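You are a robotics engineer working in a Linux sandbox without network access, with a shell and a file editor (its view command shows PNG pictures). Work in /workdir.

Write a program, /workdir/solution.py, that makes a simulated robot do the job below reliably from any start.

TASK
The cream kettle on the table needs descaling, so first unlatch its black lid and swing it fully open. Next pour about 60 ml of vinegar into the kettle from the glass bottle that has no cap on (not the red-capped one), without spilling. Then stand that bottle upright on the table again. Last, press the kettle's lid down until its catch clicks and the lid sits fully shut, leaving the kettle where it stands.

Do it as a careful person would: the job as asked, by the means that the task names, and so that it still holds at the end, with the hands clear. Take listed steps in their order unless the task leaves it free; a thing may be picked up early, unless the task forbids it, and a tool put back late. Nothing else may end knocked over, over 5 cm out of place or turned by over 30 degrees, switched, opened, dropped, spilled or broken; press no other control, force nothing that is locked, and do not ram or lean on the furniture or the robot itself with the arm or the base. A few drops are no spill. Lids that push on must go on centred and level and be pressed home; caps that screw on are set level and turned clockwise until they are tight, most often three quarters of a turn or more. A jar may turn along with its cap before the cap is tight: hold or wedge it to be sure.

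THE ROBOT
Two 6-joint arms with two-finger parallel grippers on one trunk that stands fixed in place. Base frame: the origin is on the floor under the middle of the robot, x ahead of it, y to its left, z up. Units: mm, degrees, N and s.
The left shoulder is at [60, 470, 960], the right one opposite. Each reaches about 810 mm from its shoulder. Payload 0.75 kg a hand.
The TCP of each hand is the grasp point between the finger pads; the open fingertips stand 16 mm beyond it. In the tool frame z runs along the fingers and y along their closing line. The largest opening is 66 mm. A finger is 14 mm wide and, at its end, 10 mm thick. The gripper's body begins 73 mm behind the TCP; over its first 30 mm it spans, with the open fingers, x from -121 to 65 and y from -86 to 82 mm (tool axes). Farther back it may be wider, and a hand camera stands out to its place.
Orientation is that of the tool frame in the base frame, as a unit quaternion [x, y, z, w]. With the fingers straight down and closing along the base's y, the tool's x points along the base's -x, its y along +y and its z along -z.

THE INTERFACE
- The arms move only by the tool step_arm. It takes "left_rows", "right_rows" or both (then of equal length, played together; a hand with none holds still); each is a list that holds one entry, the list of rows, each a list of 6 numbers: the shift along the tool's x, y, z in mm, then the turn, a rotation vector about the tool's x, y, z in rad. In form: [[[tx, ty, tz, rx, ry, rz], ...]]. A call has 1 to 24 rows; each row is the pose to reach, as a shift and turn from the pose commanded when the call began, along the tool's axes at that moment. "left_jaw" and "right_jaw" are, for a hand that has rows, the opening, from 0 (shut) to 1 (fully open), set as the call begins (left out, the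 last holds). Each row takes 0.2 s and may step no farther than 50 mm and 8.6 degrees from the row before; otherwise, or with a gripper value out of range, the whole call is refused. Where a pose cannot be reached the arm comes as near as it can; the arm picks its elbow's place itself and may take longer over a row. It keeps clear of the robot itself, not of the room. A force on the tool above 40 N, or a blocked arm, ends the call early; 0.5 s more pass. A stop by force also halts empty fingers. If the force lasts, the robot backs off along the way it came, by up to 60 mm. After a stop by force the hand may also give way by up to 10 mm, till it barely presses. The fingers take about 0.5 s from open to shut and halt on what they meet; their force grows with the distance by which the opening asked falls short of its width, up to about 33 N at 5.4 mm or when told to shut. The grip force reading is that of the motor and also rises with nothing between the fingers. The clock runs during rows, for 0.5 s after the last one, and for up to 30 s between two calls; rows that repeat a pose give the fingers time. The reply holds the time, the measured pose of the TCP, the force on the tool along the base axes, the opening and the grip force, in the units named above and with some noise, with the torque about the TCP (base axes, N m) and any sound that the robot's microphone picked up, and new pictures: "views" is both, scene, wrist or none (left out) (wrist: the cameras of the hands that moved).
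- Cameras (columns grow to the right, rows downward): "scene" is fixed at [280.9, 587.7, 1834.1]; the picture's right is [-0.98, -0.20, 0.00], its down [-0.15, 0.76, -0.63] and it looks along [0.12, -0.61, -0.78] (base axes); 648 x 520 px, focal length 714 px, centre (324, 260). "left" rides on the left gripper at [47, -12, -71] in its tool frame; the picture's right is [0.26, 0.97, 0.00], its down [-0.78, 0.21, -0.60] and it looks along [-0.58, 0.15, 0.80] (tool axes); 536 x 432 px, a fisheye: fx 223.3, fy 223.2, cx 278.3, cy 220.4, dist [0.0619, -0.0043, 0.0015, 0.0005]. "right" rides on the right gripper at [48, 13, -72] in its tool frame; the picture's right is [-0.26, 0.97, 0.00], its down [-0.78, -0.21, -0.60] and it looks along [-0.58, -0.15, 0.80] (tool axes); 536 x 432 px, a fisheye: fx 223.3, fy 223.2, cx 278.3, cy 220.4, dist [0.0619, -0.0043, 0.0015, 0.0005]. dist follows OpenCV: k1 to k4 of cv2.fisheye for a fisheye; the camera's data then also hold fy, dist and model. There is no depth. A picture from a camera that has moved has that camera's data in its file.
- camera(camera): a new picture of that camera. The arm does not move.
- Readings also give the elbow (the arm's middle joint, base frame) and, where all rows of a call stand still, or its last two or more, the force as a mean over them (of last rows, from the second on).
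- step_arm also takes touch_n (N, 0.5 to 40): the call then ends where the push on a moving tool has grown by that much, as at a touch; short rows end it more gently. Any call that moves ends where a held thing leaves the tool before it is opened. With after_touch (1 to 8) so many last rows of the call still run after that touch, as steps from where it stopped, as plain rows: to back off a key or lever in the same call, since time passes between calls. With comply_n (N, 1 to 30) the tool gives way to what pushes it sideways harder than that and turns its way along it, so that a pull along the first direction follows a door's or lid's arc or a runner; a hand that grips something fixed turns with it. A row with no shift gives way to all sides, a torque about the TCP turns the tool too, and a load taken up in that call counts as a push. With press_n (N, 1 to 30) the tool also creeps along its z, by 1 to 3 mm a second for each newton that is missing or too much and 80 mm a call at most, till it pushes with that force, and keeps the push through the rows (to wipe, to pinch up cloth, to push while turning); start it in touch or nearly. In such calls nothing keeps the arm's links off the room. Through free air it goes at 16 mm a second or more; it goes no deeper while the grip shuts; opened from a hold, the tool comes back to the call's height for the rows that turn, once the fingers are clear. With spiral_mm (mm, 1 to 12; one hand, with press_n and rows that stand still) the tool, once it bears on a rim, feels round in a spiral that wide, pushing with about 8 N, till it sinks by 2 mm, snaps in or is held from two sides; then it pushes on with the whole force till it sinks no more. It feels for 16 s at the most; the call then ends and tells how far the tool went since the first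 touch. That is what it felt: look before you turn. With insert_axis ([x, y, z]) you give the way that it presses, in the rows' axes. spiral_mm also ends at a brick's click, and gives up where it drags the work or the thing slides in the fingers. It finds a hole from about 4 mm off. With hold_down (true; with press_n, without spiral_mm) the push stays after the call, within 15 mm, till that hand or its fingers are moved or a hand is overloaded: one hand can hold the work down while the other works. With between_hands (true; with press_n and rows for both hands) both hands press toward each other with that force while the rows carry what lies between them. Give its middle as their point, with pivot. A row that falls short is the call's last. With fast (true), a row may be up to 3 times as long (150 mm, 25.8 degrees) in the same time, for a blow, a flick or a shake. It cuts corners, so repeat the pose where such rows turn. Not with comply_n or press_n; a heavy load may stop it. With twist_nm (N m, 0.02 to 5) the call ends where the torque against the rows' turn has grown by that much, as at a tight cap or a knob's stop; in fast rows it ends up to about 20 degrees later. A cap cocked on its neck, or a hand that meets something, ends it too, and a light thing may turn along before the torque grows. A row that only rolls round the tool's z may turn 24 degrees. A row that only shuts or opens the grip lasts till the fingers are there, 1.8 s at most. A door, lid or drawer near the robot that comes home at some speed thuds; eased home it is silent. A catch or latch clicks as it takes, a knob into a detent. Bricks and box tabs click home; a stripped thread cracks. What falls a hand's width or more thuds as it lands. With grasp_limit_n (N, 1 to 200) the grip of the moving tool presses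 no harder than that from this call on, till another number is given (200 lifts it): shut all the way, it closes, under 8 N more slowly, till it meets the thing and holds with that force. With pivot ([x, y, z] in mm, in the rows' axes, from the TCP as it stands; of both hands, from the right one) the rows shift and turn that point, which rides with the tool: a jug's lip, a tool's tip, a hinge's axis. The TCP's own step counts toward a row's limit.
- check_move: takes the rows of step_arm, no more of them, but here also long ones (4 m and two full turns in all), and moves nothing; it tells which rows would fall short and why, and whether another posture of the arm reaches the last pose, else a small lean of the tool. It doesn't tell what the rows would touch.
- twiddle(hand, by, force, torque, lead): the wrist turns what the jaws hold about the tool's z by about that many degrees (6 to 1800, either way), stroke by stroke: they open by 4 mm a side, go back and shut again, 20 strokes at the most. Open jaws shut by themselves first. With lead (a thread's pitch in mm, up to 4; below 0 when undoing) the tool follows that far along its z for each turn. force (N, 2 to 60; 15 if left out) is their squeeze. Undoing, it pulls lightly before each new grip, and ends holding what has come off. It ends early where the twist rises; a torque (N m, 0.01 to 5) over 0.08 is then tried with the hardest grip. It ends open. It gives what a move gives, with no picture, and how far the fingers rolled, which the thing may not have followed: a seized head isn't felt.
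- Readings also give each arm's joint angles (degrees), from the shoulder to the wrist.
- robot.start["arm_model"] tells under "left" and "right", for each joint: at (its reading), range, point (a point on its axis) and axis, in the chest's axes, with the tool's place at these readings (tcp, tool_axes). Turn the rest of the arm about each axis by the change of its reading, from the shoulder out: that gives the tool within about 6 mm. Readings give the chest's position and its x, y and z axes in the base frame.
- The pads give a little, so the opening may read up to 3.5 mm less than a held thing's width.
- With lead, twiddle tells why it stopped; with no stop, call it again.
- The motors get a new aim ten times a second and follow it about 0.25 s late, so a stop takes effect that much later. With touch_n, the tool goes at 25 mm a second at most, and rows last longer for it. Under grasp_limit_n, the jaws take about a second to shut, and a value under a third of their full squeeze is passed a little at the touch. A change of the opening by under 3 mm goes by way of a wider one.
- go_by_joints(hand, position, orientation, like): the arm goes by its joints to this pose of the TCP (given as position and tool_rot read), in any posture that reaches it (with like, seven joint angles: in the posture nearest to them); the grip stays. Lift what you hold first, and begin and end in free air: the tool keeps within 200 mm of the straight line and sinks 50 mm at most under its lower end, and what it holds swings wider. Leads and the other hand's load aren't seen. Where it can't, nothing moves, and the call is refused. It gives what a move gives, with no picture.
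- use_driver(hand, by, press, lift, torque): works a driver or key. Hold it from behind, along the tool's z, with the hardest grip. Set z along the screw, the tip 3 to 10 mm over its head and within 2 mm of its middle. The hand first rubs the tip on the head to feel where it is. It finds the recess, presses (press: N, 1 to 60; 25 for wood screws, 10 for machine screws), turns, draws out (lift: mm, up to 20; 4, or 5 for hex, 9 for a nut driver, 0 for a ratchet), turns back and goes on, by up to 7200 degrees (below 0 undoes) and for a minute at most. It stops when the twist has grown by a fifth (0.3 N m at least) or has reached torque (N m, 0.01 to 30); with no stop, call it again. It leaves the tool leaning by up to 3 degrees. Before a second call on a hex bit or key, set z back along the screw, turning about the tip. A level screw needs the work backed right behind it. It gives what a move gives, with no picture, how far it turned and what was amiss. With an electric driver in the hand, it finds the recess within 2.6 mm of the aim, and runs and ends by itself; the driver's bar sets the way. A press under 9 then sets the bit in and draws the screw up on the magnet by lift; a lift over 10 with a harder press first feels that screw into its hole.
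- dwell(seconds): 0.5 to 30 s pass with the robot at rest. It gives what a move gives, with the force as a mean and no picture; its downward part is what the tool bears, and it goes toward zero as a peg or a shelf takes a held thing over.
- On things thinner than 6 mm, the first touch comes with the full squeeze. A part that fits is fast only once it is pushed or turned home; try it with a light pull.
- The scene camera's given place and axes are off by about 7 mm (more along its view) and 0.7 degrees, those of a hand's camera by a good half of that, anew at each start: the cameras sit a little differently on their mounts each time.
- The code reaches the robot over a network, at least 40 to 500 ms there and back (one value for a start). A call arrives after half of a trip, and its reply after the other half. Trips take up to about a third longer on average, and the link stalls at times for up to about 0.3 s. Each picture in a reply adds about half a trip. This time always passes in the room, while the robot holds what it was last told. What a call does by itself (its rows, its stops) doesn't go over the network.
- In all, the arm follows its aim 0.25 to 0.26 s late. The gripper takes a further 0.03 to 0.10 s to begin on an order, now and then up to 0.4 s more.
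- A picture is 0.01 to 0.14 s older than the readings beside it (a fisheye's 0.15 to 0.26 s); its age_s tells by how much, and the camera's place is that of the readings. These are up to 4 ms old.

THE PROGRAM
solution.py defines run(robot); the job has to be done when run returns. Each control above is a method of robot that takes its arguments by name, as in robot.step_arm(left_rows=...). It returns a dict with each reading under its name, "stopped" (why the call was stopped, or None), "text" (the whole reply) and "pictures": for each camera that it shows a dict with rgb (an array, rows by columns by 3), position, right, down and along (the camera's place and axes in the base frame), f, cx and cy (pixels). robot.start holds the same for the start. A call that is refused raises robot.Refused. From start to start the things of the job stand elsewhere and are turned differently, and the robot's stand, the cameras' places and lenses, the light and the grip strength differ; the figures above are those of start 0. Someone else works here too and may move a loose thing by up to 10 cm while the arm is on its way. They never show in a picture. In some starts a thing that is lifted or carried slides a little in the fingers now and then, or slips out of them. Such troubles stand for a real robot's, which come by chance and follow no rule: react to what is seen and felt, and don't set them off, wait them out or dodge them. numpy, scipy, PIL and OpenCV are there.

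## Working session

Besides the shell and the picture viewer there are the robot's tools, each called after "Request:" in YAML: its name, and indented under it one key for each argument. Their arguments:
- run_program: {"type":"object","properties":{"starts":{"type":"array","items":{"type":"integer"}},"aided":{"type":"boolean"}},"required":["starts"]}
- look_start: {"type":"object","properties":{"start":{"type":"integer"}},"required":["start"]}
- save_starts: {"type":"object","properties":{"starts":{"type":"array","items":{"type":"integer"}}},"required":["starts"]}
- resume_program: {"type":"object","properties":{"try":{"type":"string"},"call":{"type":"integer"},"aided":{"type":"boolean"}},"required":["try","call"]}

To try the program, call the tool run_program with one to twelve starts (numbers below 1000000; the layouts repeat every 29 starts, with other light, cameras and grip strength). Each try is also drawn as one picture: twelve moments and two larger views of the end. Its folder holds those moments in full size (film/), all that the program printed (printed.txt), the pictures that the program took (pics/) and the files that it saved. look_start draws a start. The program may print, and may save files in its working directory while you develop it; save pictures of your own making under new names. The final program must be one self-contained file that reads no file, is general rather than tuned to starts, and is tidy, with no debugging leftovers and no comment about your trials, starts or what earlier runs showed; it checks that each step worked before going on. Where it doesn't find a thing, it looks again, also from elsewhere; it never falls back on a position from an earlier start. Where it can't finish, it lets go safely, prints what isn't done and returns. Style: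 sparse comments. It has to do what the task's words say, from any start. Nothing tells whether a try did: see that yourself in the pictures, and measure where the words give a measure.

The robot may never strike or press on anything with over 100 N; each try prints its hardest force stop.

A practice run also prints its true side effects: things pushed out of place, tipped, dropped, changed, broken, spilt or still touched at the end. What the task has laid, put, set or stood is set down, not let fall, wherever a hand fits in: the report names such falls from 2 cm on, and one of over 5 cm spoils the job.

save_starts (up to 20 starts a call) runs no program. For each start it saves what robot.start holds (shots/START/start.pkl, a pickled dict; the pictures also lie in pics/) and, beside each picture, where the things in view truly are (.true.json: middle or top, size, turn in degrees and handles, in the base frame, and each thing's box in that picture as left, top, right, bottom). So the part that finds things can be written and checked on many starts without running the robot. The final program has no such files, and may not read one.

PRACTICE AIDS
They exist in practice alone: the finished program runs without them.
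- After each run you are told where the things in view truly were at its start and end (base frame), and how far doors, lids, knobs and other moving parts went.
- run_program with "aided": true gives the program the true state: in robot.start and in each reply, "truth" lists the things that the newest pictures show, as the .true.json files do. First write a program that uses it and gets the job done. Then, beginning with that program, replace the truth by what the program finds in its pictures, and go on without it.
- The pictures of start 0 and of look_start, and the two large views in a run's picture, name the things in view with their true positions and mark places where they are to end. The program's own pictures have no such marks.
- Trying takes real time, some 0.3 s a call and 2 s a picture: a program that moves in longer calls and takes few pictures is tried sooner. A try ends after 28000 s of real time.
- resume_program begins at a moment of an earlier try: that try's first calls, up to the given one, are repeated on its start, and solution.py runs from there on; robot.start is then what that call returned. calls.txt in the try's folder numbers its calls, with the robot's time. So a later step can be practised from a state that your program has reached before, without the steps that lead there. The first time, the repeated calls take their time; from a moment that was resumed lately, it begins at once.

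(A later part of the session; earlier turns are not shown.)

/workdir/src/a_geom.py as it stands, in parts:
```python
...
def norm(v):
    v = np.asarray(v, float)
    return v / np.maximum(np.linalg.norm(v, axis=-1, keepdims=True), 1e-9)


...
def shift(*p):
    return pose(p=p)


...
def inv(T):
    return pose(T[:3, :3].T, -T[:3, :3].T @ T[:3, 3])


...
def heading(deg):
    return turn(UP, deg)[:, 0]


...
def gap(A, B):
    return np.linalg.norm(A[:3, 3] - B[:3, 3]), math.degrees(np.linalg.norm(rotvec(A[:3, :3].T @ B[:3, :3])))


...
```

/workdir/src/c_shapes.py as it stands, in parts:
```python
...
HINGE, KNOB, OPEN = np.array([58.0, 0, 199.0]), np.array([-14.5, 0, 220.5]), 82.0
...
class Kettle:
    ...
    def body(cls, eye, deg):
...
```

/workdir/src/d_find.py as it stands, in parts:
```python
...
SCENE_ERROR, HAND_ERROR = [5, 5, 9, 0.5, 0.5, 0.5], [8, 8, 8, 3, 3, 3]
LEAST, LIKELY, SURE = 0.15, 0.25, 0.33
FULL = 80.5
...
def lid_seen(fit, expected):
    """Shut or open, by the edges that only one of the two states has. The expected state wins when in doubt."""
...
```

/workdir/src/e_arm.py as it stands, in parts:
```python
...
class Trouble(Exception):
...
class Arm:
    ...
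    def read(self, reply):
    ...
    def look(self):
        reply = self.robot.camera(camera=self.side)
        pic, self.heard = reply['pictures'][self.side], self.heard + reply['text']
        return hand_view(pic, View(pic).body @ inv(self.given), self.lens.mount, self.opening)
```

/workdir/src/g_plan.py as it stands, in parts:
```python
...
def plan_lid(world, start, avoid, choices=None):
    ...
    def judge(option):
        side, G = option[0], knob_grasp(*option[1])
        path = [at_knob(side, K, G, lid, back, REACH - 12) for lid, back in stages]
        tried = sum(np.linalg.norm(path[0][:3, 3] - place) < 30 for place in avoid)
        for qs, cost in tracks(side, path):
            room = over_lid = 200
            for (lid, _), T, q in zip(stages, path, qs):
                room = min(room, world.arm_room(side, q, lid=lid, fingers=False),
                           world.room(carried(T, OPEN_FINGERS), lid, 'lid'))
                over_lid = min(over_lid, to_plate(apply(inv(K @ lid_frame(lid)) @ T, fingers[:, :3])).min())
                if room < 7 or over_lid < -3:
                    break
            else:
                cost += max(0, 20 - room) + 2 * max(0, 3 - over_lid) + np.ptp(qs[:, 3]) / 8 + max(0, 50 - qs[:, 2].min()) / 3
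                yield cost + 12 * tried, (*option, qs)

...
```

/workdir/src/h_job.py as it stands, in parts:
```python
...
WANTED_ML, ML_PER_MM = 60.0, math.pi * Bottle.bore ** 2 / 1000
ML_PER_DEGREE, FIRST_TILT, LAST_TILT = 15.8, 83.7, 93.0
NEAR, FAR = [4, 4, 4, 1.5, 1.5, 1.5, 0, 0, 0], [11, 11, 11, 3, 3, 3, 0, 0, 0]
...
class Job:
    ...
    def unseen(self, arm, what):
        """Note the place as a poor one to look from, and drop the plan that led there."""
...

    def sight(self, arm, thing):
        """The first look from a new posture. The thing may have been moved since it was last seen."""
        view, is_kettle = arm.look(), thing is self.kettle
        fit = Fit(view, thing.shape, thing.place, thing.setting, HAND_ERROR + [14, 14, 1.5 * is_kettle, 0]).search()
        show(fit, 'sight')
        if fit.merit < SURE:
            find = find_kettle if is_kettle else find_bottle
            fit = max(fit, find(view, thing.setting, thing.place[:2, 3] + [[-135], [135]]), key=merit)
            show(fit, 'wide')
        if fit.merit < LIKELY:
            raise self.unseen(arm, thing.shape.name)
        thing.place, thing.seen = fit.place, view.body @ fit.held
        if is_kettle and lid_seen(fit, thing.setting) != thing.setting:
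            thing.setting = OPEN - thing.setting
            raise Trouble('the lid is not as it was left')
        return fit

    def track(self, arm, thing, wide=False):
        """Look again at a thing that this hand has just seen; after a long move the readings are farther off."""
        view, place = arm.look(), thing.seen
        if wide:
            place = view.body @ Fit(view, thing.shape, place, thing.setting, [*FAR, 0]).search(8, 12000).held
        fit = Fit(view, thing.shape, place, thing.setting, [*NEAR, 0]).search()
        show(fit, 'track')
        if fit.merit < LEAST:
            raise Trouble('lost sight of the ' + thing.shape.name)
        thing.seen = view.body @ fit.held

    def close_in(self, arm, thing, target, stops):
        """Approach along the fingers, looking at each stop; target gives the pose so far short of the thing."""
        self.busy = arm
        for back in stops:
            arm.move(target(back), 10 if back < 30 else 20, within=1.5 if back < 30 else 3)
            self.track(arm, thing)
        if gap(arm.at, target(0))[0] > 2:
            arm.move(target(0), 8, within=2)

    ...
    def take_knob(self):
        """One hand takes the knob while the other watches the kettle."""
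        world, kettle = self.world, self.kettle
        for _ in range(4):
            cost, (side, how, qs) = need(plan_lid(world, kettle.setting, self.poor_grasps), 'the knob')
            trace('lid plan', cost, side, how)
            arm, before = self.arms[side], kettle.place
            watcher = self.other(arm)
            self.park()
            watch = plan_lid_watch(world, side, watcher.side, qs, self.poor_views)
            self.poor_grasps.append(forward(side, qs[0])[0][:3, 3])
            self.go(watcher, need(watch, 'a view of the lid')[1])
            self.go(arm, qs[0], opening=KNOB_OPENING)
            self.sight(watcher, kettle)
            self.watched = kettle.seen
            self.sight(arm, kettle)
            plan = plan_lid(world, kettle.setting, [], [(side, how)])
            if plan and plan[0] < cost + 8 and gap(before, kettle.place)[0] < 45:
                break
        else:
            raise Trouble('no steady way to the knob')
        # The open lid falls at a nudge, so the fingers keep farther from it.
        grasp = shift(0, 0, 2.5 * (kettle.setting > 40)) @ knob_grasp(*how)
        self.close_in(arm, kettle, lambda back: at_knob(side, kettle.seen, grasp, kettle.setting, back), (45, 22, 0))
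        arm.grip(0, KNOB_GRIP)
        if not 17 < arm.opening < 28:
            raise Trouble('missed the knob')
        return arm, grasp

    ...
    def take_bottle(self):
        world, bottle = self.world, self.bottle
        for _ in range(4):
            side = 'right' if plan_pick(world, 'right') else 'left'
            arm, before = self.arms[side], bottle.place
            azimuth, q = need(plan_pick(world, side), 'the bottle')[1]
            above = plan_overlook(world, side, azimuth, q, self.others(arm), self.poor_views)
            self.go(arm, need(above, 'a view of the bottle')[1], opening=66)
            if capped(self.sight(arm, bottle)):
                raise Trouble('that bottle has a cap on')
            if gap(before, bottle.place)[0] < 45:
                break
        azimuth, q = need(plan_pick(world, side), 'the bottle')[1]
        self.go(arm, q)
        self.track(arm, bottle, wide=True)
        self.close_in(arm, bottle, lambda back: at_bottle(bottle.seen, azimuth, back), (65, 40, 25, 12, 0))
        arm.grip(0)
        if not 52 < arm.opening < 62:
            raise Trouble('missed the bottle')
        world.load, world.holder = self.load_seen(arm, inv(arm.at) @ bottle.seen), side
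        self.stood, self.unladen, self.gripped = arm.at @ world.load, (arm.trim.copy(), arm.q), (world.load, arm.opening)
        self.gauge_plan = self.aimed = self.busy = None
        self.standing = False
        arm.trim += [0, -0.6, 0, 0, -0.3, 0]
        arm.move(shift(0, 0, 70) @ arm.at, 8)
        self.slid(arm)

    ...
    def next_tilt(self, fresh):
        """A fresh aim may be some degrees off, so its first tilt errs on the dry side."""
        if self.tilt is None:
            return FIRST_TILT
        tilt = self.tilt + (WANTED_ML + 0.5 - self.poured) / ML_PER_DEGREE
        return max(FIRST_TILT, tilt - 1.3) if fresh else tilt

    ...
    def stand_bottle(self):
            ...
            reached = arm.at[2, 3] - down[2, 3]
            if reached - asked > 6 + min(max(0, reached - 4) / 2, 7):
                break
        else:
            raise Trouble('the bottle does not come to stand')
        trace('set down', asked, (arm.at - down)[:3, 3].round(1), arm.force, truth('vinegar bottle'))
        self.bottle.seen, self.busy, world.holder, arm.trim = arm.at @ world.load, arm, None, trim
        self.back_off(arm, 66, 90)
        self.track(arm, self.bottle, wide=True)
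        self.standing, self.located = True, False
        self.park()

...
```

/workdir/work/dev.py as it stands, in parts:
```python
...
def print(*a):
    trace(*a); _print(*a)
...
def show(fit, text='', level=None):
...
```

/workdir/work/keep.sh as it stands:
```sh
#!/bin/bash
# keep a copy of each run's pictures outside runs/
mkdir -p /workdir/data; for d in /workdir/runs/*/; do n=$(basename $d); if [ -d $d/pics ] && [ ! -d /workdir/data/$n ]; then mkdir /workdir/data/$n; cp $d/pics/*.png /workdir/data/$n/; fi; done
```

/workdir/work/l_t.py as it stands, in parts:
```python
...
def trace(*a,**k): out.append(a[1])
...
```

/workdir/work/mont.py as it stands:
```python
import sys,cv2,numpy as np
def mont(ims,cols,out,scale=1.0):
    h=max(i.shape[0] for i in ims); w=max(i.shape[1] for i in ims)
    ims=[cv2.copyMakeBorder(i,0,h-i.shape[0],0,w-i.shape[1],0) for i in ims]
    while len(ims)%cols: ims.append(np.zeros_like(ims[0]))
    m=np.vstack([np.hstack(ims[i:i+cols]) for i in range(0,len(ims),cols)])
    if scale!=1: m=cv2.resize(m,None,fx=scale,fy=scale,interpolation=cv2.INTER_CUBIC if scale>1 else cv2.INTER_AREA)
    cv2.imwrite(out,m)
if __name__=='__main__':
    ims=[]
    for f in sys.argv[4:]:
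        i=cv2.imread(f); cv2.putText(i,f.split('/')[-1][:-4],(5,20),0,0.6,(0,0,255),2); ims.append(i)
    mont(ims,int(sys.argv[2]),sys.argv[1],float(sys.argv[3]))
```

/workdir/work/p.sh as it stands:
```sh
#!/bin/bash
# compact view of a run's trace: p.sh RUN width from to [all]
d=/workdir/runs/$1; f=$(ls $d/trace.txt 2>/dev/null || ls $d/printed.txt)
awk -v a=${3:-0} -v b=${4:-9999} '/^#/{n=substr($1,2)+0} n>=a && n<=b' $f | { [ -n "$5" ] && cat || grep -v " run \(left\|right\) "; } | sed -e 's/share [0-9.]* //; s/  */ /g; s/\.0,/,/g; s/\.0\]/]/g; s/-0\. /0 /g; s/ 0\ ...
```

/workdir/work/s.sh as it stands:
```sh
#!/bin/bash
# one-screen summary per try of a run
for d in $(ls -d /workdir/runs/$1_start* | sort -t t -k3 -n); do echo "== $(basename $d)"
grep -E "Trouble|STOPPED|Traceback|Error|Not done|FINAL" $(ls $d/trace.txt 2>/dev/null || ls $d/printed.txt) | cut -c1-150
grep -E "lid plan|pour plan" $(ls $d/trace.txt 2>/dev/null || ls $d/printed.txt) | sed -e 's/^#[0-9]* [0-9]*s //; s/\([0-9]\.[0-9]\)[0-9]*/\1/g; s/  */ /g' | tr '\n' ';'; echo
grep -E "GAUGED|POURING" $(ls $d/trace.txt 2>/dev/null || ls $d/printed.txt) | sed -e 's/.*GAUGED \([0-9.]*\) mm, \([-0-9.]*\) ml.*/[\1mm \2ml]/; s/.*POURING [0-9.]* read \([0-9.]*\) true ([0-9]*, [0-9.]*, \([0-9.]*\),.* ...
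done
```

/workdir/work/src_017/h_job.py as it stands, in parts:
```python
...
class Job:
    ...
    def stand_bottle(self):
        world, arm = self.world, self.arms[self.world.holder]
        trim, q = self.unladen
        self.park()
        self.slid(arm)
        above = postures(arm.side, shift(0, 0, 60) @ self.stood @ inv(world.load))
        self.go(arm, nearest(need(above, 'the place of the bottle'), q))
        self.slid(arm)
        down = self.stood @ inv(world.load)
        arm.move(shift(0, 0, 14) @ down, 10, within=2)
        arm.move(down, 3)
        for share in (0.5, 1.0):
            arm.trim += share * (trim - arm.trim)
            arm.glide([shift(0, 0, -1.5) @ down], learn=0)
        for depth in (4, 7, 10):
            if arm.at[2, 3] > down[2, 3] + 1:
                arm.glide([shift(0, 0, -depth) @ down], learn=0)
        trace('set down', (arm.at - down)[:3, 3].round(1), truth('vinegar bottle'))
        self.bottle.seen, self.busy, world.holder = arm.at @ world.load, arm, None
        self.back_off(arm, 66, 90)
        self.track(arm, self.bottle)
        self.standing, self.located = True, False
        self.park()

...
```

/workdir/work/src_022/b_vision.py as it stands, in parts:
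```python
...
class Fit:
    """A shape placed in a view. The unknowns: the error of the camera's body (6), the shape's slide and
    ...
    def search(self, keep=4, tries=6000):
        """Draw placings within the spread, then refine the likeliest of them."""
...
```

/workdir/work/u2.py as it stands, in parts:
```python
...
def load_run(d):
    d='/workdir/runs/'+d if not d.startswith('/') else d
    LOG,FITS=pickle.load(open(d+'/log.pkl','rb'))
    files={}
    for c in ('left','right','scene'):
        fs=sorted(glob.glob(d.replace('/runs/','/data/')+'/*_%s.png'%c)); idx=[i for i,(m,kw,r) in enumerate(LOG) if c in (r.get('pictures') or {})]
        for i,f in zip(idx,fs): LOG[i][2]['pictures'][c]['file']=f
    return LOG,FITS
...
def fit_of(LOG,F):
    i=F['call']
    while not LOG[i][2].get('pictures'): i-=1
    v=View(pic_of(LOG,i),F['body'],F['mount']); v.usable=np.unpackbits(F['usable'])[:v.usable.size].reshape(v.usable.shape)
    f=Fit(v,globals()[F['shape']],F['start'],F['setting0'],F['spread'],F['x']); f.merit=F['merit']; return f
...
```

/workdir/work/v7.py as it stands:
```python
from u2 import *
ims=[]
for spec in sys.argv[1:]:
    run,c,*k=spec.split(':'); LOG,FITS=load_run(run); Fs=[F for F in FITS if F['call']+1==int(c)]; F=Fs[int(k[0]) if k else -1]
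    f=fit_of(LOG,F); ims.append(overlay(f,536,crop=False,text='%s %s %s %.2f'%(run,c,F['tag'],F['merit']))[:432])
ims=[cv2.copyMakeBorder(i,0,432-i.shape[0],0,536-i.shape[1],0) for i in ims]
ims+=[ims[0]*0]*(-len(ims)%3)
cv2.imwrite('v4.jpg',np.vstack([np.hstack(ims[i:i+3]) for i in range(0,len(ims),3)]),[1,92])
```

```bash
cd /workdir; work/keep.sh; work/s.sh 028; for d in runs/028_start*; do echo $d; grep -E "tilting|POURING" $d/trace.txt | awk '/tilting/{printf "%.2f>%+.2f ", $4, $5-$4} /POURING/{printf " goal %s => %+.2f\n",$4,$6-$4}'; done; for s in 52 44; do grep -E "swung|let go|STEP|HEARD" runs/028_start$s/trace.txt | cut -c1-130; done
```

```text
== 028_start39
#52 158s STOPPED None [ 47. -21. 148.  -4.   1. -18.] ["right hand out of reach, approached as far as the arm can: row 11 (row 11: the arm can't take 
#74 193s STOPPED None [ 25. -11. 124.  45.  -1. -41.] ["right hand out of reach, approached as far as the arm can: row 11 (row 11: the arm can't take 
#75 194s STOPPED None [ 25. -11. 124.  42.  -0. -37.] ["right hand out of reach, approached as far as the arm can: row 1 (row 1: the arm can't take th
#222 542s STOPPED None [-34. -17. 134. -51.  -2.  69.] ["right hand out of reach, approached as far as the arm can: row 12 (row 12: the arm can't take
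#223 544s STOPPED None [-34. -16. 134. -60.  -1.  78.] ["right hand out of reach, approached as far as the arm can: row 6 (row 6: the arm can't take t
#270 679s STOPPED None [48.  6. 60. 83. -0. 41.] ["right hand out of reach, approached as far as the arm can: row 23 (row 23: the arm can't take that 
#273 688s FINAL scene level 53.7 (0.76) from 82.4: 65 ml
lid plan 17.7 right (60, 15, 180);pour plan (190, -90, 250) [ 84. 31. 69. 99. -45. -89.] 6.3;lid plan 14.9 right (60, 20, 180);
[79.5mm 0.0ml] 83.72(85.5) [69.2mm 23.3ml] 86.18(87.5) [52.2mm 62.0ml] 
== 028_start44
#223 561s FINAL scene level 53.6 (0.73) from 80.5: 61 ml
lid plan 20.3 right (100, 15, 180);pour plan (240, -90, 350) [ 63. 23. 62. 41. 22. -41.] 3.8;lid plan 19.7 right (100, 15, 180);
[77.7mm 0.0ml] 83.9(85.2) [67.0mm 24.3ml] 86.42(87.8) [49.0mm 65.3ml] 
== 028_start52
#237 771s FINAL scene level 57.9 (0.74) from 80.8: 52 ml
lid plan 14.4 left (110, 40, 180);pour plan (70, 90, 350) [ 49. 29. 53. -39. 27. 40.] 9.9;pour plan (70, 90, 350) [ 49. 23. 63. -46. 24. 47.] 9.5;lid plan 13.8 left (110, 40, 180);lid plan 13.5 left (110, 40, 180);
[81.7mm 0.0ml] 83.63(83.9) [74.1mm 17.3ml] 86.46(87.15) [57.0mm 56.3ml] 
== 028_start56
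#145 409s Trouble: the right hand cannot see the kettle
#157 499s Trouble: the right hand cannot see the kettle
#169 590s Trouble: the right hand cannot see the kettle
#216 761s FINAL scene level 54.1 (0.60) from 82.4: 64 ml
lid plan 19.0 right (90, 15, 180);pour plan (190, -90, 240) [ 62. 19. 90. -75. -22. 69.] 2.3;lid plan 13.1 right (90, 15, 180);lid plan 25.2 right (90, 15, 180);lid plan 37.2 right (90, 15, 180);lid plan 44.2 left (260, 15, 180);
[80.2mm 0.0ml] 83.89(88.1) [50.5mm 67.4ml] 
runs/028_start39
81.20>-0.33 82.20>-0.09 82.80>+0.23 83.05>+0.17 83.30>-0.01 83.55>+0.17  goal 83.7 => +0.02
83.57>-0.11 84.57>-0.10 85.17>-0.15 85.42>+0.26 85.67>+0.18 85.92>-0.18 86.17>+0.01  goal 86.07 => +0.11
runs/028_start44
81.20>-0.09 82.20>-0.15 82.80>+0.16 83.05>+0.12 83.30>+0.19 83.55>-0.07 83.80>+0.10  goal 83.7 => +0.20
83.69>+0.06 84.69>-0.25 85.29>+0.01 85.54>-0.24 85.79>-0.15 86.04>-0.07 86.29>+0.13  goal 86.19 => +0.23
runs/028_start52
81.20>+0.44 82.20>+0.37 82.80>+0.13 83.05>+0.18 83.30>+0.11 83.55>+0.08  goal 83.7 => -0.07
83.87>-0.13 84.87>+0.20 85.47>+0.34 85.72>+0.40 85.97>+0.49  goal 86.37 => +0.09
runs/028_start56
81.20>-0.01 82.20>-0.25 82.80>+0.14 83.05>+0.04 83.30>-0.04 83.55>-0.21 83.80>+0.09  goal 83.7 => +0.19
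#1 0s STEP locate
#5 43s STEP open_lid
#23 93s swung 12 seen 11.1 dragged [-0.6  0.1  0.1] 23.2 10.4 [[419.0, 101.0, 918.0], -132.0, 0]
#25 97s swung 24 seen 22.1 dragged [-0.5 -0.   0.1] 23.2 21.3 [[419.0, 101.0, 918.0], -132.0, 0]
#27 101s swung 35 seen 33.2 dragged [-0.5  0.   0.1] 23.2 31.9 [[419.0, 101.0, 918.0], -132.0, 0]
#29 105s swung 44 seen 43.1 dragged [-0.4  0.1  0. ] 23.2 40.7 [[419.0, 101.0, 918.0], -132.0, 0]
#31 110s swung 54 seen 52.3 dragged [-0.7  0.3 -0.1] 23.2 50.2 [[419.0, 101.0, 918.0], -132.0, 0]
#33 114s swung 64 seen 61.0 dragged [-0.6  0.3 -0.2] 23.2 59.7 [[419.0, 101.0, 918.0], -132.0, 0]
#35 119s swung 73 seen 70.9 dragged [-0.7  0.1 -0.1] 23.1 69.6 [[419.0, 101.0, 918.0], -132.0, 0]
#37 123s swung 78 seen 76.2 dragged [-0.7  0.3 -0.2] 23.1 75.0 [[419.0, 101.0, 918.0], -132.0, 0]
#39 127s swung 82 seen 83.0 dragged [-0.8  0.1 -0.1] 23.1 82.0 [[419.0, 101.0, 918.0], -132.0, 0]
#43 137s let go [0.  0.3 0. ]
#53 171s STEP locate
#57 216s STEP take_bottle
#77 253s STEP gauge
#82 272s STEP try_pour
#111 359s STEP gauge
#116 377s STEP try_pour
#139 437s STEP gauge
#145 456s STEP stand_bottle
#170 513s STEP locate
#174 564s STEP shut_lid
#204 695s swung 70 seen 72.5 dragged [ 0.1 -0.1 -0.1] 23.4 71.0 [[419.0, 101.0, 918.0], -132.0, 0]
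#206 699s swung 60 seen 61.8 dragged [ 0.2  0.  -0.2] 23.4 60.8 [[419.0, 101.0, 918.0], -132.0, 0]
#208 703s swung 49 seen 51.8 dragged [ 0.4  0.1 -0.2] 23.4 50.6 [[419.0, 101.0, 918.0], -132.0, 0]
#210 708s swung 41 seen 42.3 dragged [-0.1 -0.1 -0. ] 23.4 41.9 [[419.0, 101.0, 918.0], -132.0, 0]
#212 712s swung 31 seen 33.6 dragged [-0.  0. -0.] 23.3 32.9 [[419.0, 101.0, 918.0], -132.0, 0]
#214 717s swung 22 seen 24.5 dragged [-0.8  0.1  0.1] 23.3 23.9 [[420.0, 101.0, 918.0], -133.0, 0]
#216 722s swung 12 seen 14.2 dragged [-2.1  0.   0.3] 23.3 14.0 [[421.0, 102.0, 918.0], -134.0, 1]
#218 726s swung 7 seen 8.5 dragged [-4.2 -0.1  0.3] 23.3 8.9 [[422.0, 103.0, 918.0], -136.0, 0]
#220 730s swung 0 seen 0.4 dragged [-6.3 -0.2 -0. ] 23.3 2.0 [[424.0, 104.0, 918.0], -138.0, 0]
#224 737s HEARD ['heard: click']
#227 741s let go [ 0.4  0.1 -0.1]
#232 748s STEP leave
#1 0s STEP locate
#2 0s STEP open_lid
#18 64s swung 12 seen 8.4 dragged [-0.9 -0.1 -0.1] 23.1 9.5 [[483.0, 78.0, 918.0], -72.0, 0]
#20 68s swung 21 seen 17.1 dragged [-1.3 -1.7 -0.1] 23.1 18.5 [[483.0, 78.0, 918.0], -72.0, 0]
#22 72s swung 29 seen 27.3 dragged [-1.4 -0.4 -0.3] 23.1 26.4 [[483.0, 79.0, 918.0], -72.0, 0]
#24 75s swung 39 seen 35.4 dragged [-1.6 -0.3 -0.2] 23.1 34.3 [[483.0, 79.0, 918.0], -72.0, 0]
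#26 79s swung 48 seen 45.1 dragged [-1.6 -0.3 -0.3] 23.1 43.8 [[483.0, 79.0, 918.0], -72.0, 0]
#28 82s swung 55 seen 54.1 dragged [-1.7 -0.2 -0.3] 23.1 51.3 [[483.0, 79.0, 918.0], -72.0, 0]
#30 86s swung 65 seen 62.3 dragged [-1.7 -0.5 -0.3] 23.0 59.8 [[483.0, 79.0, 918.0], -72.0, 0]
#32 90s swung 74 seen 72.6 dragged [-1.6  0.2 -0.3] 23.0 69.0 [[483.0, 79.0, 918.0], -72.0, 0]
#34 93s swung 79 seen 77.8 dragged [-1.5 -0.2 -0.2] 23.0 74.2 [[483.0, 79.0, 918.0], -72.0, 0]
#36 97s swung 82 seen 83.0 dragged [-1.5 -0.1 -0.3] 23.0 80.4 [[483.0, 79.0, 918.0], -72.0, 0]
#40 106s let go [-0.  -0.4  0.1]
#49 131s STEP locate
#50 131s STEP take_bottle
#75 186s STEP gauge
#84 217s STEP try_pour
#112 280s STEP gauge
#119 301s STEP try_pour
#145 360s STEP gauge
#152 381s STEP stand_bottle
#177 425s STEP locate
#178 425s STEP shut_lid
#194 497s swung 70 seen 69.5 dragged [-0.  -0.1 -0. ] 23.3 69.9 [[483.0, 79.0, 918.0], -72.0, 0]
#196 501s swung 58 seen 57.0 dragged [-0.1  0.1 -0.1] 23.3 58.1 [[483.0, 79.0, 918.0], -72.0, 0]
#198 505s swung 45 seen 45.6 dragged [-0.1  0.2 -0.1] 23.3 47.0 [[483.0, 79.0, 918.0], -72.0, 0]
#200 509s swung 34 seen 33.8 dragged [-0.1  0.1 -0.1] 23.3 35.8 [[483.0, 79.0, 918.0], -72.0, 0]
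#202 513s swung 22 seen 23.6 dragged [ 0.2 -0.1 -0. ] 23.3 24.7 [[483.0, 78.0, 918.0], -72.0, 0]
#204 517s swung 11 seen 15.2 dragged [-0.  0.  0.] 23.3 13.5 [[483.0, 78.0, 918.0], -72.0, 0]
#206 521s swung 7 seen 4.2 dragged [-0.  -0.1  0.1] 23.3 7.5 [[483.0, 78.0, 918.0], -72.0, 0]
#207 525s HEARD ['heard: click']
#208 525s swung 0 seen -2.9 dragged [-0.3 -0.4  0.1] 23.3 -0.0 [[483.0, 78.0, 918.0], -72.0, 0]
#213 533s let go [ 0.2 -0.1  0.1]
#218 539s STEP leave
```

```bash
cd /workdir; grep -n "Trouble" runs/028_start56/trace.txt; work/p.sh 028_start56 200 0 400 | grep -E "STEP|plan|sight|wide|Trouble" | cut -c1-200
```

```text
201:#145 409s Trouble: the right hand cannot see the kettle
220:#157 499s Trouble: the right hand cannot see the kettle
239:#169 590s Trouble: the right hand cannot see the kettle
#1 0s STEP locate
#2 0s STEP open_lid
#2 0s lid plan 19.0836978243189 right (90, 15, 180)
#6 44s FIT sight Kettle merit 0.65 support 106 x [ 0.7 5.7 2.8 -2. 1. -3.7 3.1 2.6 -0.1 0 ] setting 0.0 lid -0.0 [493, 90, 918] -13.0 0 [495, -214, 911] 0
#7 44s FIT sight Kettle merit 0.37 support 52 x [14.6 1. -5.7 -1.7 3.8 4.6 -1.1 5.2 0.6 0 ] setting -0.0 lid -0.0 [493, 90, 918] -13.0 0 [495, -214, 911] 0
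#48 130s STEP locate
#52 174s STEP take_bottle
#54 177s FIT sight Bottle merit 0.53 support 60 x [-5. 2.7 -9.4 -4.4 -2.7 2.3 6.5 -1.7 0 0 ] setting 80.5 lid 82.0 [496, 91, 918] -12.0 0 [495, -214, 911] 0
#75 208s STEP gauge
#81 229s STEP try_pour
#81 229s pour plan (190, -90, 240) [ 62. 19. 90. -75. -22. 69.] 2.3642175913055197
#84 240s FIT sight Kettle merit 0.58 support 85 x [ 1.7 11.6 6.1 -1. 2.7 -0.9 7.8 3.7 0.2 0 ] setting 82.0 lid 82.0 [496, 91, 918] -12.0 0 [404, -165, 1099] 5
#107 287s STEP gauge
#112 303s STEP stand_bottle
#136 349s STEP locate
#140 391s STEP shut_lid
#140 391s lid plan 13.192974032725294 right (90, 15, 180)
#144 409s FIT sight Kettle merit 0.61 support 106 x [ 1.1 10.3 7.5 -1.2 2.7 -1.7 6.5 11.7 0.4 0 ] setting 82.0 lid 81.8 [496, 91, 918] -12.0 0 [495, -215, 911] 0
#145 409s FIT sight Kettle merit 0.19 support 27 x [ -0.2 -17.3 -7. 6.5 3.1 0.1 8.8 18.7 1. 0 ] setting 82.0 lid 81.8 [496, 91, 918] -12.0 0 [495, -215, 911] 0
#145 409s FIT wide Kettle merit 0.19 support 27 x [ -0.2 -17.3 -7. 6.5 3.1 0.1 8.8 18.7 1. 0 ] setting 82.0 lid 81.8 [496, 91, 918] -12.0 0 [495, -215, 911] 0
#145 409s Trouble: the right hand cannot see the kettle
#145 409s STEP recover
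#148 433s STEP locate
#152 479s STEP shut_lid
#152 479s lid plan 25.201908450529658 right (90, 15, 180)
#156 499s FIT sight Kettle merit 0.60 support 103 x [ 1. 5.6 6.7 -2.2 2.8 -2. 6. 13.7 0.4 0 ] setting 82.0 lid 81.8 [496, 91, 918] -12.0 0 [495, -215, 911] 0
#157 499s FIT sight Kettle merit 0.21 support 29 x [ -0.1 -16.2 -6.7 7.2 3.3 0.6 8.2 18.1 1. 0 ] setting 82.0 lid 81.8 [496, 91, 918] -12.0 0 [495, -215, 911] 0
#157 499s FIT wide Kettle merit 0.21 support 22 x [ 1.5 -4. -7.9 4.4 0.6 0 -0.2 1.9 -0.4 0 ] setting 82.0 lid 81.8 [496, 91, 918] -12.0 0 [495, -215, 911] 0
#157 499s Trouble: the right hand cannot see the kettle
#157 499s STEP recover
#160 523s STEP locate
#164 568s STEP shut_lid
#164 568s lid plan 37.202071876038914 right (90, 15, 180)
#168 590s FIT sight Kettle merit 0.59 support 103 x [ 1. 8.5 7.1 -1.6 2.8 -1.8 6.2 12.4 0.4 0 ] setting 82.0 lid 81.8 [496, 91, 918] -12.0 0 [495, -215, 911] 0
#169 590s FIT sight Kettle merit 0.21 support 29 x [ -0.1 -16.7 -7.1 7.1 3.6 0.8 8.2 19.4 1.1 0 ] setting 82.0 lid 81.8 [496, 91, 918] -12.0 0 [495, -215, 911] 0
#169 590s FIT wide Kettle merit 0.21 support 29 x [ -0.1 -16.7 -7.1 7.1 3.6 0.8 8.2 19.4 1.1 0 ] setting 82.0 lid 81.8 [496, 91, 918] -12.0 0 [495, -215, 911] 0
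#169 590s Trouble: the right hand cannot see the kettle
#169 590s STEP recover
#172 617s STEP locate
#176 663s STEP shut_lid
#176 663s lid plan 44.27029598845298 left (260, 15, 180)
#180 683s FIT sight Kettle merit 0.58 support 110 x [-1.6 3.8 -7.9 0.1 -2.1 7.3 17.8 5.1 1.7 0 ] setting 82.0 lid 81.9 [496, 91, 918] -12.0 0 [495, -215, 911] 0
#181 683s FIT sight Kettle merit 0.25 support 27 x [ 0.2 -10.6 1.1 0.5 -3.5 -3.2 -2.1 9.9 1.1 0 ] setting 82.0 lid 81.9 [496, 91, 918] -12.0 0 [495, -215, 911] 0
#181 683s FIT wide Kettle merit 0.25 support 27 x [ 0.2 -10.6 1.1 0.5 -3.5 -3.2 -2.1 9.9 1.1 0 ] setting 82.0 lid 81.9 [496, 91, 918] -12.0 0 [495, -215, 911] 0
#213 750s STEP leave
```

```bash
cd /workdir; for s in 52 56; do grep -E "FIT locate" runs/028_start$s/trace.txt | cut -c1-150; done; grep -h "AIM tilt\|POURING" runs/028_start*/trace.txt | cut -c1-100; cd work; python3 v7.py 028_start56:2:0 028_start56:145 028_start56:181 028_start52:2:0 028_start56:93 028_start56:97
```

```text
#2 0s FIT locate Kettle merit 0.19 share 0.19 support 35 x [-0.2  0.6  2.4  0.1 -0.  -0.  -0.2  0.1 -0.  -0. ] setting 82.0 lid -0.0 [419.0, 101.0, 91
#2 0s FIT locate Bottle merit 0.77 share 0.77 support 87 x [ 0.1  0.2  1.5 -0.  -0.   0.1  0.1  0.7 -0.   0.4] setting 80.9 lid -0.0 [419.0, 101.0, 91
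#4 23s FIT locate Kettle merit 0.61 share 0.62 support 112 x [ 2.1  2.  -6.5  2.  -2.9 -1.4  0.7 -1.1  0.2 -0. ] setting -0.0 lid -0.0 [419.0, 101.0, 
#54 171s FIT locate Kettle merit 0.14 share 0.20 support 16 x [-0.1 -0.   0.2 -0.  -0.1  0.1 -0.1  0.  -0.5  0. ] setting 82.0 lid 81.7 [419.0, 101.0,
#54 171s FIT locate Bottle merit 0.77 share 0.77 support 86 x [ 0.1  0.2  1.3 -0.  -0.   0.1  0.1  0.6 -0.   0.4] setting 80.9 lid 81.7 [419.0, 101.0,
#56 195s FIT locate Kettle merit 0.54 share 0.59 support 96 x [ 4.2  2.7 -4.4  2.6 -3.3 -1.9  0.8 -1.4  0.2  0. ] setting 82.0 lid 81.7 [419.0, 101.0,
#171 513s FIT locate Kettle merit 0.13 share 0.13 support 22 x [-0.2 -0.3 -2.1 -0.   0.1 -0.2 -0.  -0.2 -0.1 -0. ] setting -0.0 lid 81.8 [419.0, 101.0
#171 513s FIT locate Bottle merit 0.71 share 0.71 support 79 x [ 0.5  0.1  1.1 -0.  -0.   0.2  1.   0.9 -0.   0.1] setting 57.1 lid 81.8 [419.0, 101.0
#173 540s FIT locate Kettle merit 0.53 share 0.59 support 94 x [ 3.9  3.  -3.9  2.4 -3.5 -2.   0.6 -1.3  0.3  0. ] setting 82.0 lid 81.8 [419.0, 101.0
#2 0s FIT locate Kettle merit 0.34 share 0.34 support 48 x [ 0.2 -0.8 -4.7  0.2 -0.1  0.1  0.4 -0.3  0.   0. ] setting 0.0 lid -0.0 [493.0, 90.0, 918.
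#2 0s FIT locate Bottle merit 0.61 share 0.61 support 69 x [ 0.3 -0.5 -4.5  0.1 -0.1  0.2  1.8 -1.3  0.   1.7] setting 82.2 lid -0.0 [493.0, 90.0, 918
#49 130s FIT locate Kettle merit 0.31 share 0.31 support 46 x [ 0.2  0.1 -1.6  0.2 -0.2  0.3  0.3 -0.2  0.   0. ] setting 82.0 lid 82.0 [496.0, 91.0, 
#49 130s FIT locate Bottle merit 0.61 share 0.62 support 70 x [ 0.3 -0.5 -4.6  0.1 -0.1  0.2  1.8 -1.4  0.   1.7] setting 82.2 lid 82.0 [496.0, 91.0, 
#51 153s FIT locate Kettle merit 0.54 share 0.58 support 68 x [ 4.9 -0.2  8.5  0.  -1.5  0.4  0.2 -0.1 -0.   0. ] setting 82.0 lid 82.0 [496.0, 91.0, 
#137 349s FIT locate Kettle merit 0.31 share 0.31 support 45 x [ 0.2  0.1 -1.6  0.2 -0.2  0.3  0.3 -0.2  0.   0. ] setting 82.0 lid 81.8 [496.0, 91.0,
#137 349s FIT locate Bottle merit 0.56 share 0.56 support 63 x [ 0.5 -0.5 -4.6 -0.  -0.   0.2  2.2 -1.2  0.   2. ] setting 52.5 lid 81.8 [496.0, 91.0,
#139 371s FIT locate Kettle merit 0.53 share 0.57 support 67 x [ 4.7 -0.1  7.9  0.  -1.5  0.4  0.2 -0.1 -0.   0. ] setting 82.0 lid 81.8 [496.0, 91.0,
#149 433s FIT locate Kettle merit 0.31 share 0.32 support 46 x [ 0.3 -0.1 -3.   0.2 -0.2  0.4  0.4 -0.2 -0.1  0. ] setting 82.0 lid 81.8 [496.0, 91.0,
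#149 433s FIT locate Bottle merit 0.55 share 0.56 support 63 x [ 0.5 -0.5 -4.4 -0.  -0.   0.2  2.1 -1.1  0.   1.9] setting 52.4 lid 81.8 [496.0, 91.0,
#151 458s FIT locate Kettle merit 0.52 share 0.56 support 65 x [ 5.1 -0.   8.4 -0.  -1.5  0.3  0.2 -0.2 -0.   0. ] setting 82.0 lid 81.8 [496.0, 91.0,
#161 523s FIT locate Kettle merit 0.31 share 0.32 support 46 x [-0.   0.1 -0.4  0.2 -0.2  0.3  0.  -0.1  0.1  0. ] setting 82.0 lid 81.8 [496.0, 91.0,
#161 523s FIT locate Bottle merit 0.56 share 0.56 support 63 x [ 0.5 -0.4 -4.7 -0.  -0.   0.2  2.3 -1.3  0.   2. ] setting 52.5 lid 81.8 [496.0, 91.0,
#163 547s FIT locate Kettle merit 0.53 share 0.58 support 67 x [ 5.3  0.1  8.1  0.  -1.5  0.3  0.3 -0.2 -0.1  0. ] setting 82.0 lid 81.8 [496.0, 91.0,
#173 617s FIT locate Kettle merit 0.32 share 0.32 support 47 x [-0.1 -0.  -0.7  0.2 -0.2  0.3  0.  -0.1  0.2  0. ] setting 82.0 lid 81.8 [496.0, 91.0,
#173 617s FIT locate Bottle merit 0.56 share 0.56 support 63 x [ 0.5 -0.4 -4.5 -0.  -0.   0.2  2.2 -1.2  0.   2. ] setting 52.6 lid 81.8 [496.0, 91.0,
#175 641s FIT locate Kettle merit 0.52 share 0.57 support 66 x [ 4.6  0.1  8.6 -0.1 -1.6  0.2  0.1 -0.1 -0.   0. ] setting 82.0 lid 81.8 [496.0, 91.0,
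#139 342s AIM tilt 8.6 true (6, 191.0, 6.4, [262.0, 145.0, 1096.0])
#144 351s AIM tilt 53.8 true (56, 154.0, 56.5, [280.0, 114.0, 1087.0])
#148 358s AIM tilt 77.8 true (79, 96.0, 79.5, [291.0, 107.0, 1081.0])
#155 371s POURING 83.7 read 83.72 true (85, 79.0, 85.5, [286.0, 105.0, 1079.0])
#176 438s AIM tilt 53.8 true (56, 163.0, 56.5, [280.0, 118.0, 1082.0])
#180 444s AIM tilt 77.6 true (78, 106.0, 78.5, [290.0, 100.0, 1081.0])
#188 459s POURING 86.07 read 86.18 true (87, 79.0, 87.5, [289.0, 103.0, 1075.0])
#92 241s AIM tilt 2.1 true (2, 186.0, 2.2, [319.0, 134.0, 1208.0])
#97 249s AIM tilt 54.5 true (55, 172.0, 55.1, [356.0, 126.0, 1194.0])
#101 255s AIM tilt 76.2 true (77, 120.0, 77.4, [364.0, 119.0, 1178.0])
#109 269s POURING 83.7 read 83.9 true (85, 97.0, 85.2, [364.0, 124.0, 1178.0])
#130 328s AIM tilt 55.5 true (56, 170.0, 56.15, [353.0, 126.0, 1194.0])
#134 334s AIM tilt 76.6 true (79, 116.0, 78.8, [363.0, 124.0, 1179.0])
#142 349s POURING 86.19 read 86.42 true (88, 89.0, 87.8, [364.0, 124.0, 1177.0])
#92 316s AIM tilt 0.4 true (2, 186.0, 2.2, [530.0, -18.0, 1216.0])
#97 326s AIM tilt 57.0 true (57, 169.0, 56.7, [491.0, 12.0, 1190.0])
#101 333s AIM tilt 76.1 true (77, 122.0, 76.65, [487.0, 18.0, 1176.0])
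#108 347s POURING 83.7 read 83.63 true (84, 101.0, 83.9, [488.0, 11.0, 1174.0])
#126 404s AIM tilt 55.8 true (55, 171.0, 55.5, [493.0, 1.0, 1188.0])
#130 411s AIM tilt 77.0 true (77, 120.0, 77.4, [488.0, 12.0, 1174.0])
#136 425s POURING 86.37 read 86.46 true (87, 91.0, 87.15, [488.0, 13.0, 1170.0])
#87 245s AIM tilt 2.8 true (5, 189.0, 4.6, [298.0, 91.0, 1116.0])
#92 254s AIM tilt 52.9 true (56, 169.0, 56.5, [354.0, 90.0, 1087.0])
#96 261s AIM tilt 76.2 true (80, 111.0, 80.5, [363.0, 92.0, 1067.0])
#104 275s POURING 83.7 read 83.89 true (88, 88.0, 88.1, [358.0, 97.0, 1066.0])Traceback (most recent call last):
  File "/workdir/work/v7.py", line 4, in <module>
    run,c,*k=spec.split(':'); LOG,FITS=load_run(run); Fs=[F for F in FITS if F['call']+1==int(c)]; F=Fs[int(k[0]) if k else -1]
                                                                                                     ~~^^^^^^^^^^^^^^^^^^^^^^^^
IndexError: list index out of range
```

```bash
cd /workdir/work; python3 v7.py 028_start56:2:0 028_start56:145 028_start56:181 028_start52:2:0 028_start56:96:0 028_start56:96:1
```

```text
(no output)
```

View /workdir/work/v4.jpg

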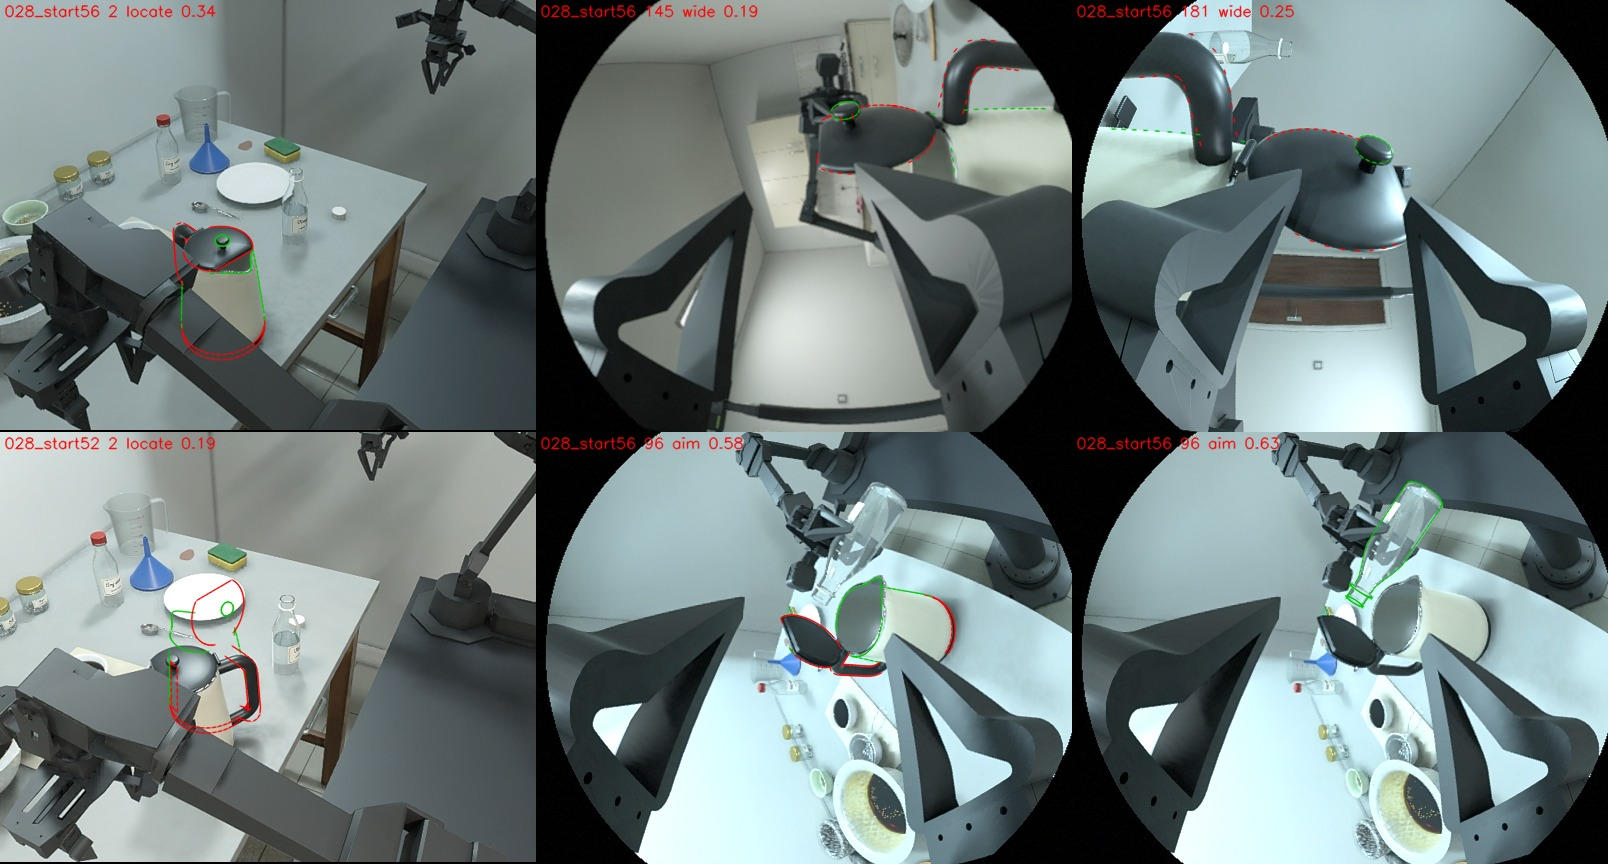

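```bash
cd /workdir/work; cat > t_false.py <<'E'
from u2 import *
res=[]; rng=np.random.default_rng(0)
for run in sys.argv[2:]:
    LOG,FITS=load_run(run)
    for i,F in enumerate(FITS):
        if F['tag']=='track':
            f=fit_of(LOG,F); W=f.view.body@f.held; row=[F['shape']=='Kettle',F['setting0'],np.linalg.norm((inv(f.view.body)@W@shift(0,0,75 if F['shape']=='Bottle' else 220))[:3,3]),f.merit]
            for d in (30,60):
                g=Fit(f.view,f.shape,shift(*heading(rng.uniform(0,360))*d)@W,F['setting0'],[*NEAR,0]).search(tries=3000); row.append(g.merit)
            res.append(row)
np.save(sys.argv[1],np.array(res,float))
E
(python3 t_false.py d1 028_start52 028_start56 025_start24 025_start27 025_start10 &  python3 t_false.py d2 028_start44 028_start39 025_start26 025_start25 024_start21 024_start28; wait) 2>&1 | tail; python3 - <<'E'
import numpy as np
np.set_printoptions(suppress=True,precision=2,linewidth=200)
r=np.vstack([np.load('/workdir/work/d1.npy'),np.load('/workdir/work/d2.npy')])
for n,m in (('bottle',r[:,0]==0),('shut',(r[:,0]==1)&(r[:,1]<40)),('open',(r[:,0]==1)&(r[:,1]>40))):
    print(n,m.sum())
    for k,t in ((3,'true'),(4,'30'),(5,'60')): print('  ',t,np.percentile(r[m,k],[0,5,25,50,75,95,100]))
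E
grep -h "FIT track Bottle" ../runs/02[1-8]_*/trace.txt | awk '{print $7}' | sort -n | head -20 | tr '\n' ' '; echo; grep -h "FIT track Kettle" ../runs/02[1-8]_*/trace.txt | awk '{print $7}' | sort -n | head -30 | tr '\n' ' '; echo;  grep -h "FIT sight Bottle" ../runs/02[1-8]_*/trace.txt | awk '{print $7}' | sort -n | head -10 | tr '\n' ' '
```

```text
bottle 80
   true [0.38 0.43 0.52 0.57 0.6  0.64 0.67]
   30 [0.14 0.17 0.2  0.31 0.4  0.47 0.54]
   60 [0.   0.05 0.09 0.12 0.18 0.27 0.37]
shut 36
   true [0.31 0.33 0.36 0.39 0.42 0.5  0.53]
   30 [0.04 0.07 0.1  0.13 0.15 0.24 0.28]
   60 [0.03 0.03 0.04 0.05 0.06 0.09 0.1 ]
open 30
   true [0.08 0.19 0.26 0.29 0.32 0.4  0.43]
   30 [0.01 0.04 0.07 0.1  0.13 0.25 0.3 ]
   60 [0.01 0.02 0.04 0.05 0.08 0.13 0.14]
0.11 0.12 0.14 0.30 0.36 0.36 0.37 0.38 0.38 0.40 0.40 0.40 0.41 0.41 0.41 0.42 0.42 0.43 0.43 0.43 
0.08 0.18 0.20 0.21 0.22 0.23 0.24 0.26 0.26 0.26 0.26 0.26 0.27 0.27 0.27 0.27 0.28 0.28 0.28 0.28 0.28 0.28 0.29 0.29 0.29 0.29 0.29 0.29 0.30 0.30 
0.19 0.20 0.37 0.38 0.38 0.47 0.47 0.51 0.53 0.53 
```

```bash
cd /workdir; python3 - <<'E'
p='src/h_job.py'; s=open(p).read()
def rep(a,b):
    global s
    assert s.count(a)==1,(s.count(a),a); s=s.replace(a,b)
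old=s[s.index("    def track(self"):s.index("    def close_in(self")]
rep(old,'''    def track(self, arm, thing, error=NEAR):
        """Look again at a thing whose place is nearly known. The glass bottle needs a wider search and a clearer match."""
        view, places, is_kettle = arm.look(), [thing.seen], thing is self.kettle
        if not is_kettle:
            places.append(view.body @ Fit(view, Bottle, thing.seen, thing.setting, [*FAR, 0]).search(8, 12000).held)
        fit = max((Fit(view, thing.shape, place, thing.setting, [*error, 0]).search() for place in places), key=merit)
        show(fit, 'track')
        if fit.merit < (LEAST if is_kettle else 0.3):
            raise Trouble('lost sight of the ' + thing.shape.name)
        thing.seen = view.body @ fit.held

'''.replace(", error=NEAR","").replace("[*error, 0]","[*NEAR, 0]"))
rep("self.track(arm, bottle, wide=True)","self.track(arm, bottle)")
rep("self.track(arm, self.bottle, wide=True)","self.track(arm, self.bottle)")
old=s[s.index("    def sight(self"):s.index("    def track(self")]
rep(old,'''    def sight(self, arm, thing, vouched=False):
        """The first look from a new posture. The thing may have been moved, unless the other hand has just seen it."""
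        view, is_kettle = arm.look(), thing is self.kettle
        fit = Fit(view, thing.shape, thing.place, thing.setting, HAND_ERROR + [14, 14, 1.5 * is_kettle, 0]).search(6, 9000)
        show(fit, 'sight')
        if fit.merit < CLEAR and not vouched:
            find = find_kettle if is_kettle else find_bottle
            fit = max(fit, find(view, thing.setting, thing.place[:2, 3] + [[-135], [135]]), key=merit)
            show(fit, 'wide')
        if fit.merit < (LEAST if vouched else SURE):
            raise self.unseen(arm, thing.shape.name)
        thing.place, thing.seen = fit.place, view.body @ fit.held
        if is_kettle and not vouched and lid_seen(fit, thing.setting) != thing.setting:
            thing.setting = OPEN - thing.setting
            raise Trouble('the lid is not as it was left')
        return fit

''')
rep("            self.sight(arm, kettle)\n","            if gap(before, kettle.place)[0] > 45:\n                self.poor_grasps.pop()\n                continue\n            self.sight(arm, kettle, vouched=True)\n")
rep("if plan and plan[0] < cost + 8 and gap(before, kettle.place)[0] < 45:","if plan and plan[0] < cost + 8:")
rep("15.8, 83.7, 93.0","15.8, 82.8, 93.0")
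rep("tilt - 1.3)","tilt - 1.8)")
open(p,'w').write(s)
p='src/g_plan.py'; s=open(p).read()
rep("yield cost + 12 * tried, (*option, qs)","yield cost + 20 * tried, (*option, qs)")
open(p,'w').write(s)
p='src/d_find.py'; s=open(p).read()
rep("LEAST, LIKELY, SURE = 0.15, 0.25, 0.33","LEAST, LIKELY, SURE, CLEAR = 0.15, 0.25, 0.33, 0.45")
open(p,'w').write(s)
E
sed -n '/def take_knob/,/def watch_lid/p' src/h_job.py
python3 - <<'E'
import glob,re
import numpy as np
w=[];a=[]
for f in sorted(glob.glob('/workdir/runs/02[1-8]_*/trace.txt')):
    L=[l for l in open(f) if 'FIT sight Kettle' in l or 'plan' in l or 'STEP' in l]
    prev=''
    for l in L:
        if 'FIT sight' in l: (a if 'FIT sight' in prev and 'lid' in step else w).append((float(l.split()[6]),f.split('/')[-2],l.split()[0]))
        if 'STEP' in l: step=l
        prev=l
print('watcher',sorted(w)[:12]); print('arm',sorted(a)[:12])
E
```

```text
    def take_knob(self):
        """One hand takes the knob while the other watches the kettle."""
        world, kettle = self.world, self.kettle
        for _ in range(4):
            cost, (side, how, qs) = need(plan_lid(world, kettle.setting, self.poor_grasps), 'the knob')
            trace('lid plan', cost, side, how)
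            arm, before = self.arms[side], kettle.place
            watcher = self.other(arm)
            self.park()
            watch = plan_lid_watch(world, side, watcher.side, qs, self.poor_views)
            self.poor_grasps.append(forward(side, qs[0])[0][:3, 3])
            self.go(watcher, need(watch, 'a view of the lid')[1])
            self.go(arm, qs[0], opening=KNOB_OPENING)
            self.sight(watcher, kettle)
            self.watched = kettle.seen
            if gap(before, kettle.place)[0] > 45:
                self.poor_grasps.pop()
                continue
            self.sight(arm, kettle, vouched=True)
            plan = plan_lid(world, kettle.setting, [], [(side, how)])
            if plan and plan[0] < cost + 8:
                break
        else:
            raise Trouble('no steady way to the knob')
        # The open lid falls at a nudge, so the fingers keep farther from it.
        grasp = shift(0, 0, 2.5 * (kettle.setting > 40)) @ knob_grasp(*how)
        self.close_in(arm, kettle, lambda back: at_knob(side, kettle.seen, grasp, kettle.setting, back), (45, 22, 0))
        arm.grip(0, KNOB_GRIP)
        if not 17 < arm.opening < 28:
            raise Trouble('missed the knob')
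        return arm, grasp

    def watch_lid(self, watcher, lid, held=True):
watcher [(0.31, '024_start20', '#75'), (0.31, '024_start23', '#162'), (0.33, '024_start23', '#191'), (0.33, '024_start23', '#218'), (0.39, '024_start21', '#68'), (0.39, '024_start21', '#96'), (0.39, '024_start22', '#74'), (0.39, '028_start52', '#85'), (0.4, '024_start22', '#102'), (0.41, '021_start8', '#66'), (0.41, '023_start17', '#69'), (0.41, '023_start17', '#96')]
arm [(0.19, '028_start56', '#145'), (0.21, '028_start56', '#157'), (0.21, '028_start56', '#169'), (0.25, '025_start24', '#166'), (0.25, '028_start56', '#181'), (0.26, '025_start26', '#158'), (0.28, '023_start18', '#234'), (0.3, '025_start27', '#129'), (0.32, '028_start44', '#184'), (0.32, '028_start52', '#180'), (0.35, '023_start14', '#155'), (0.35, '024_start28', '#153')]
```

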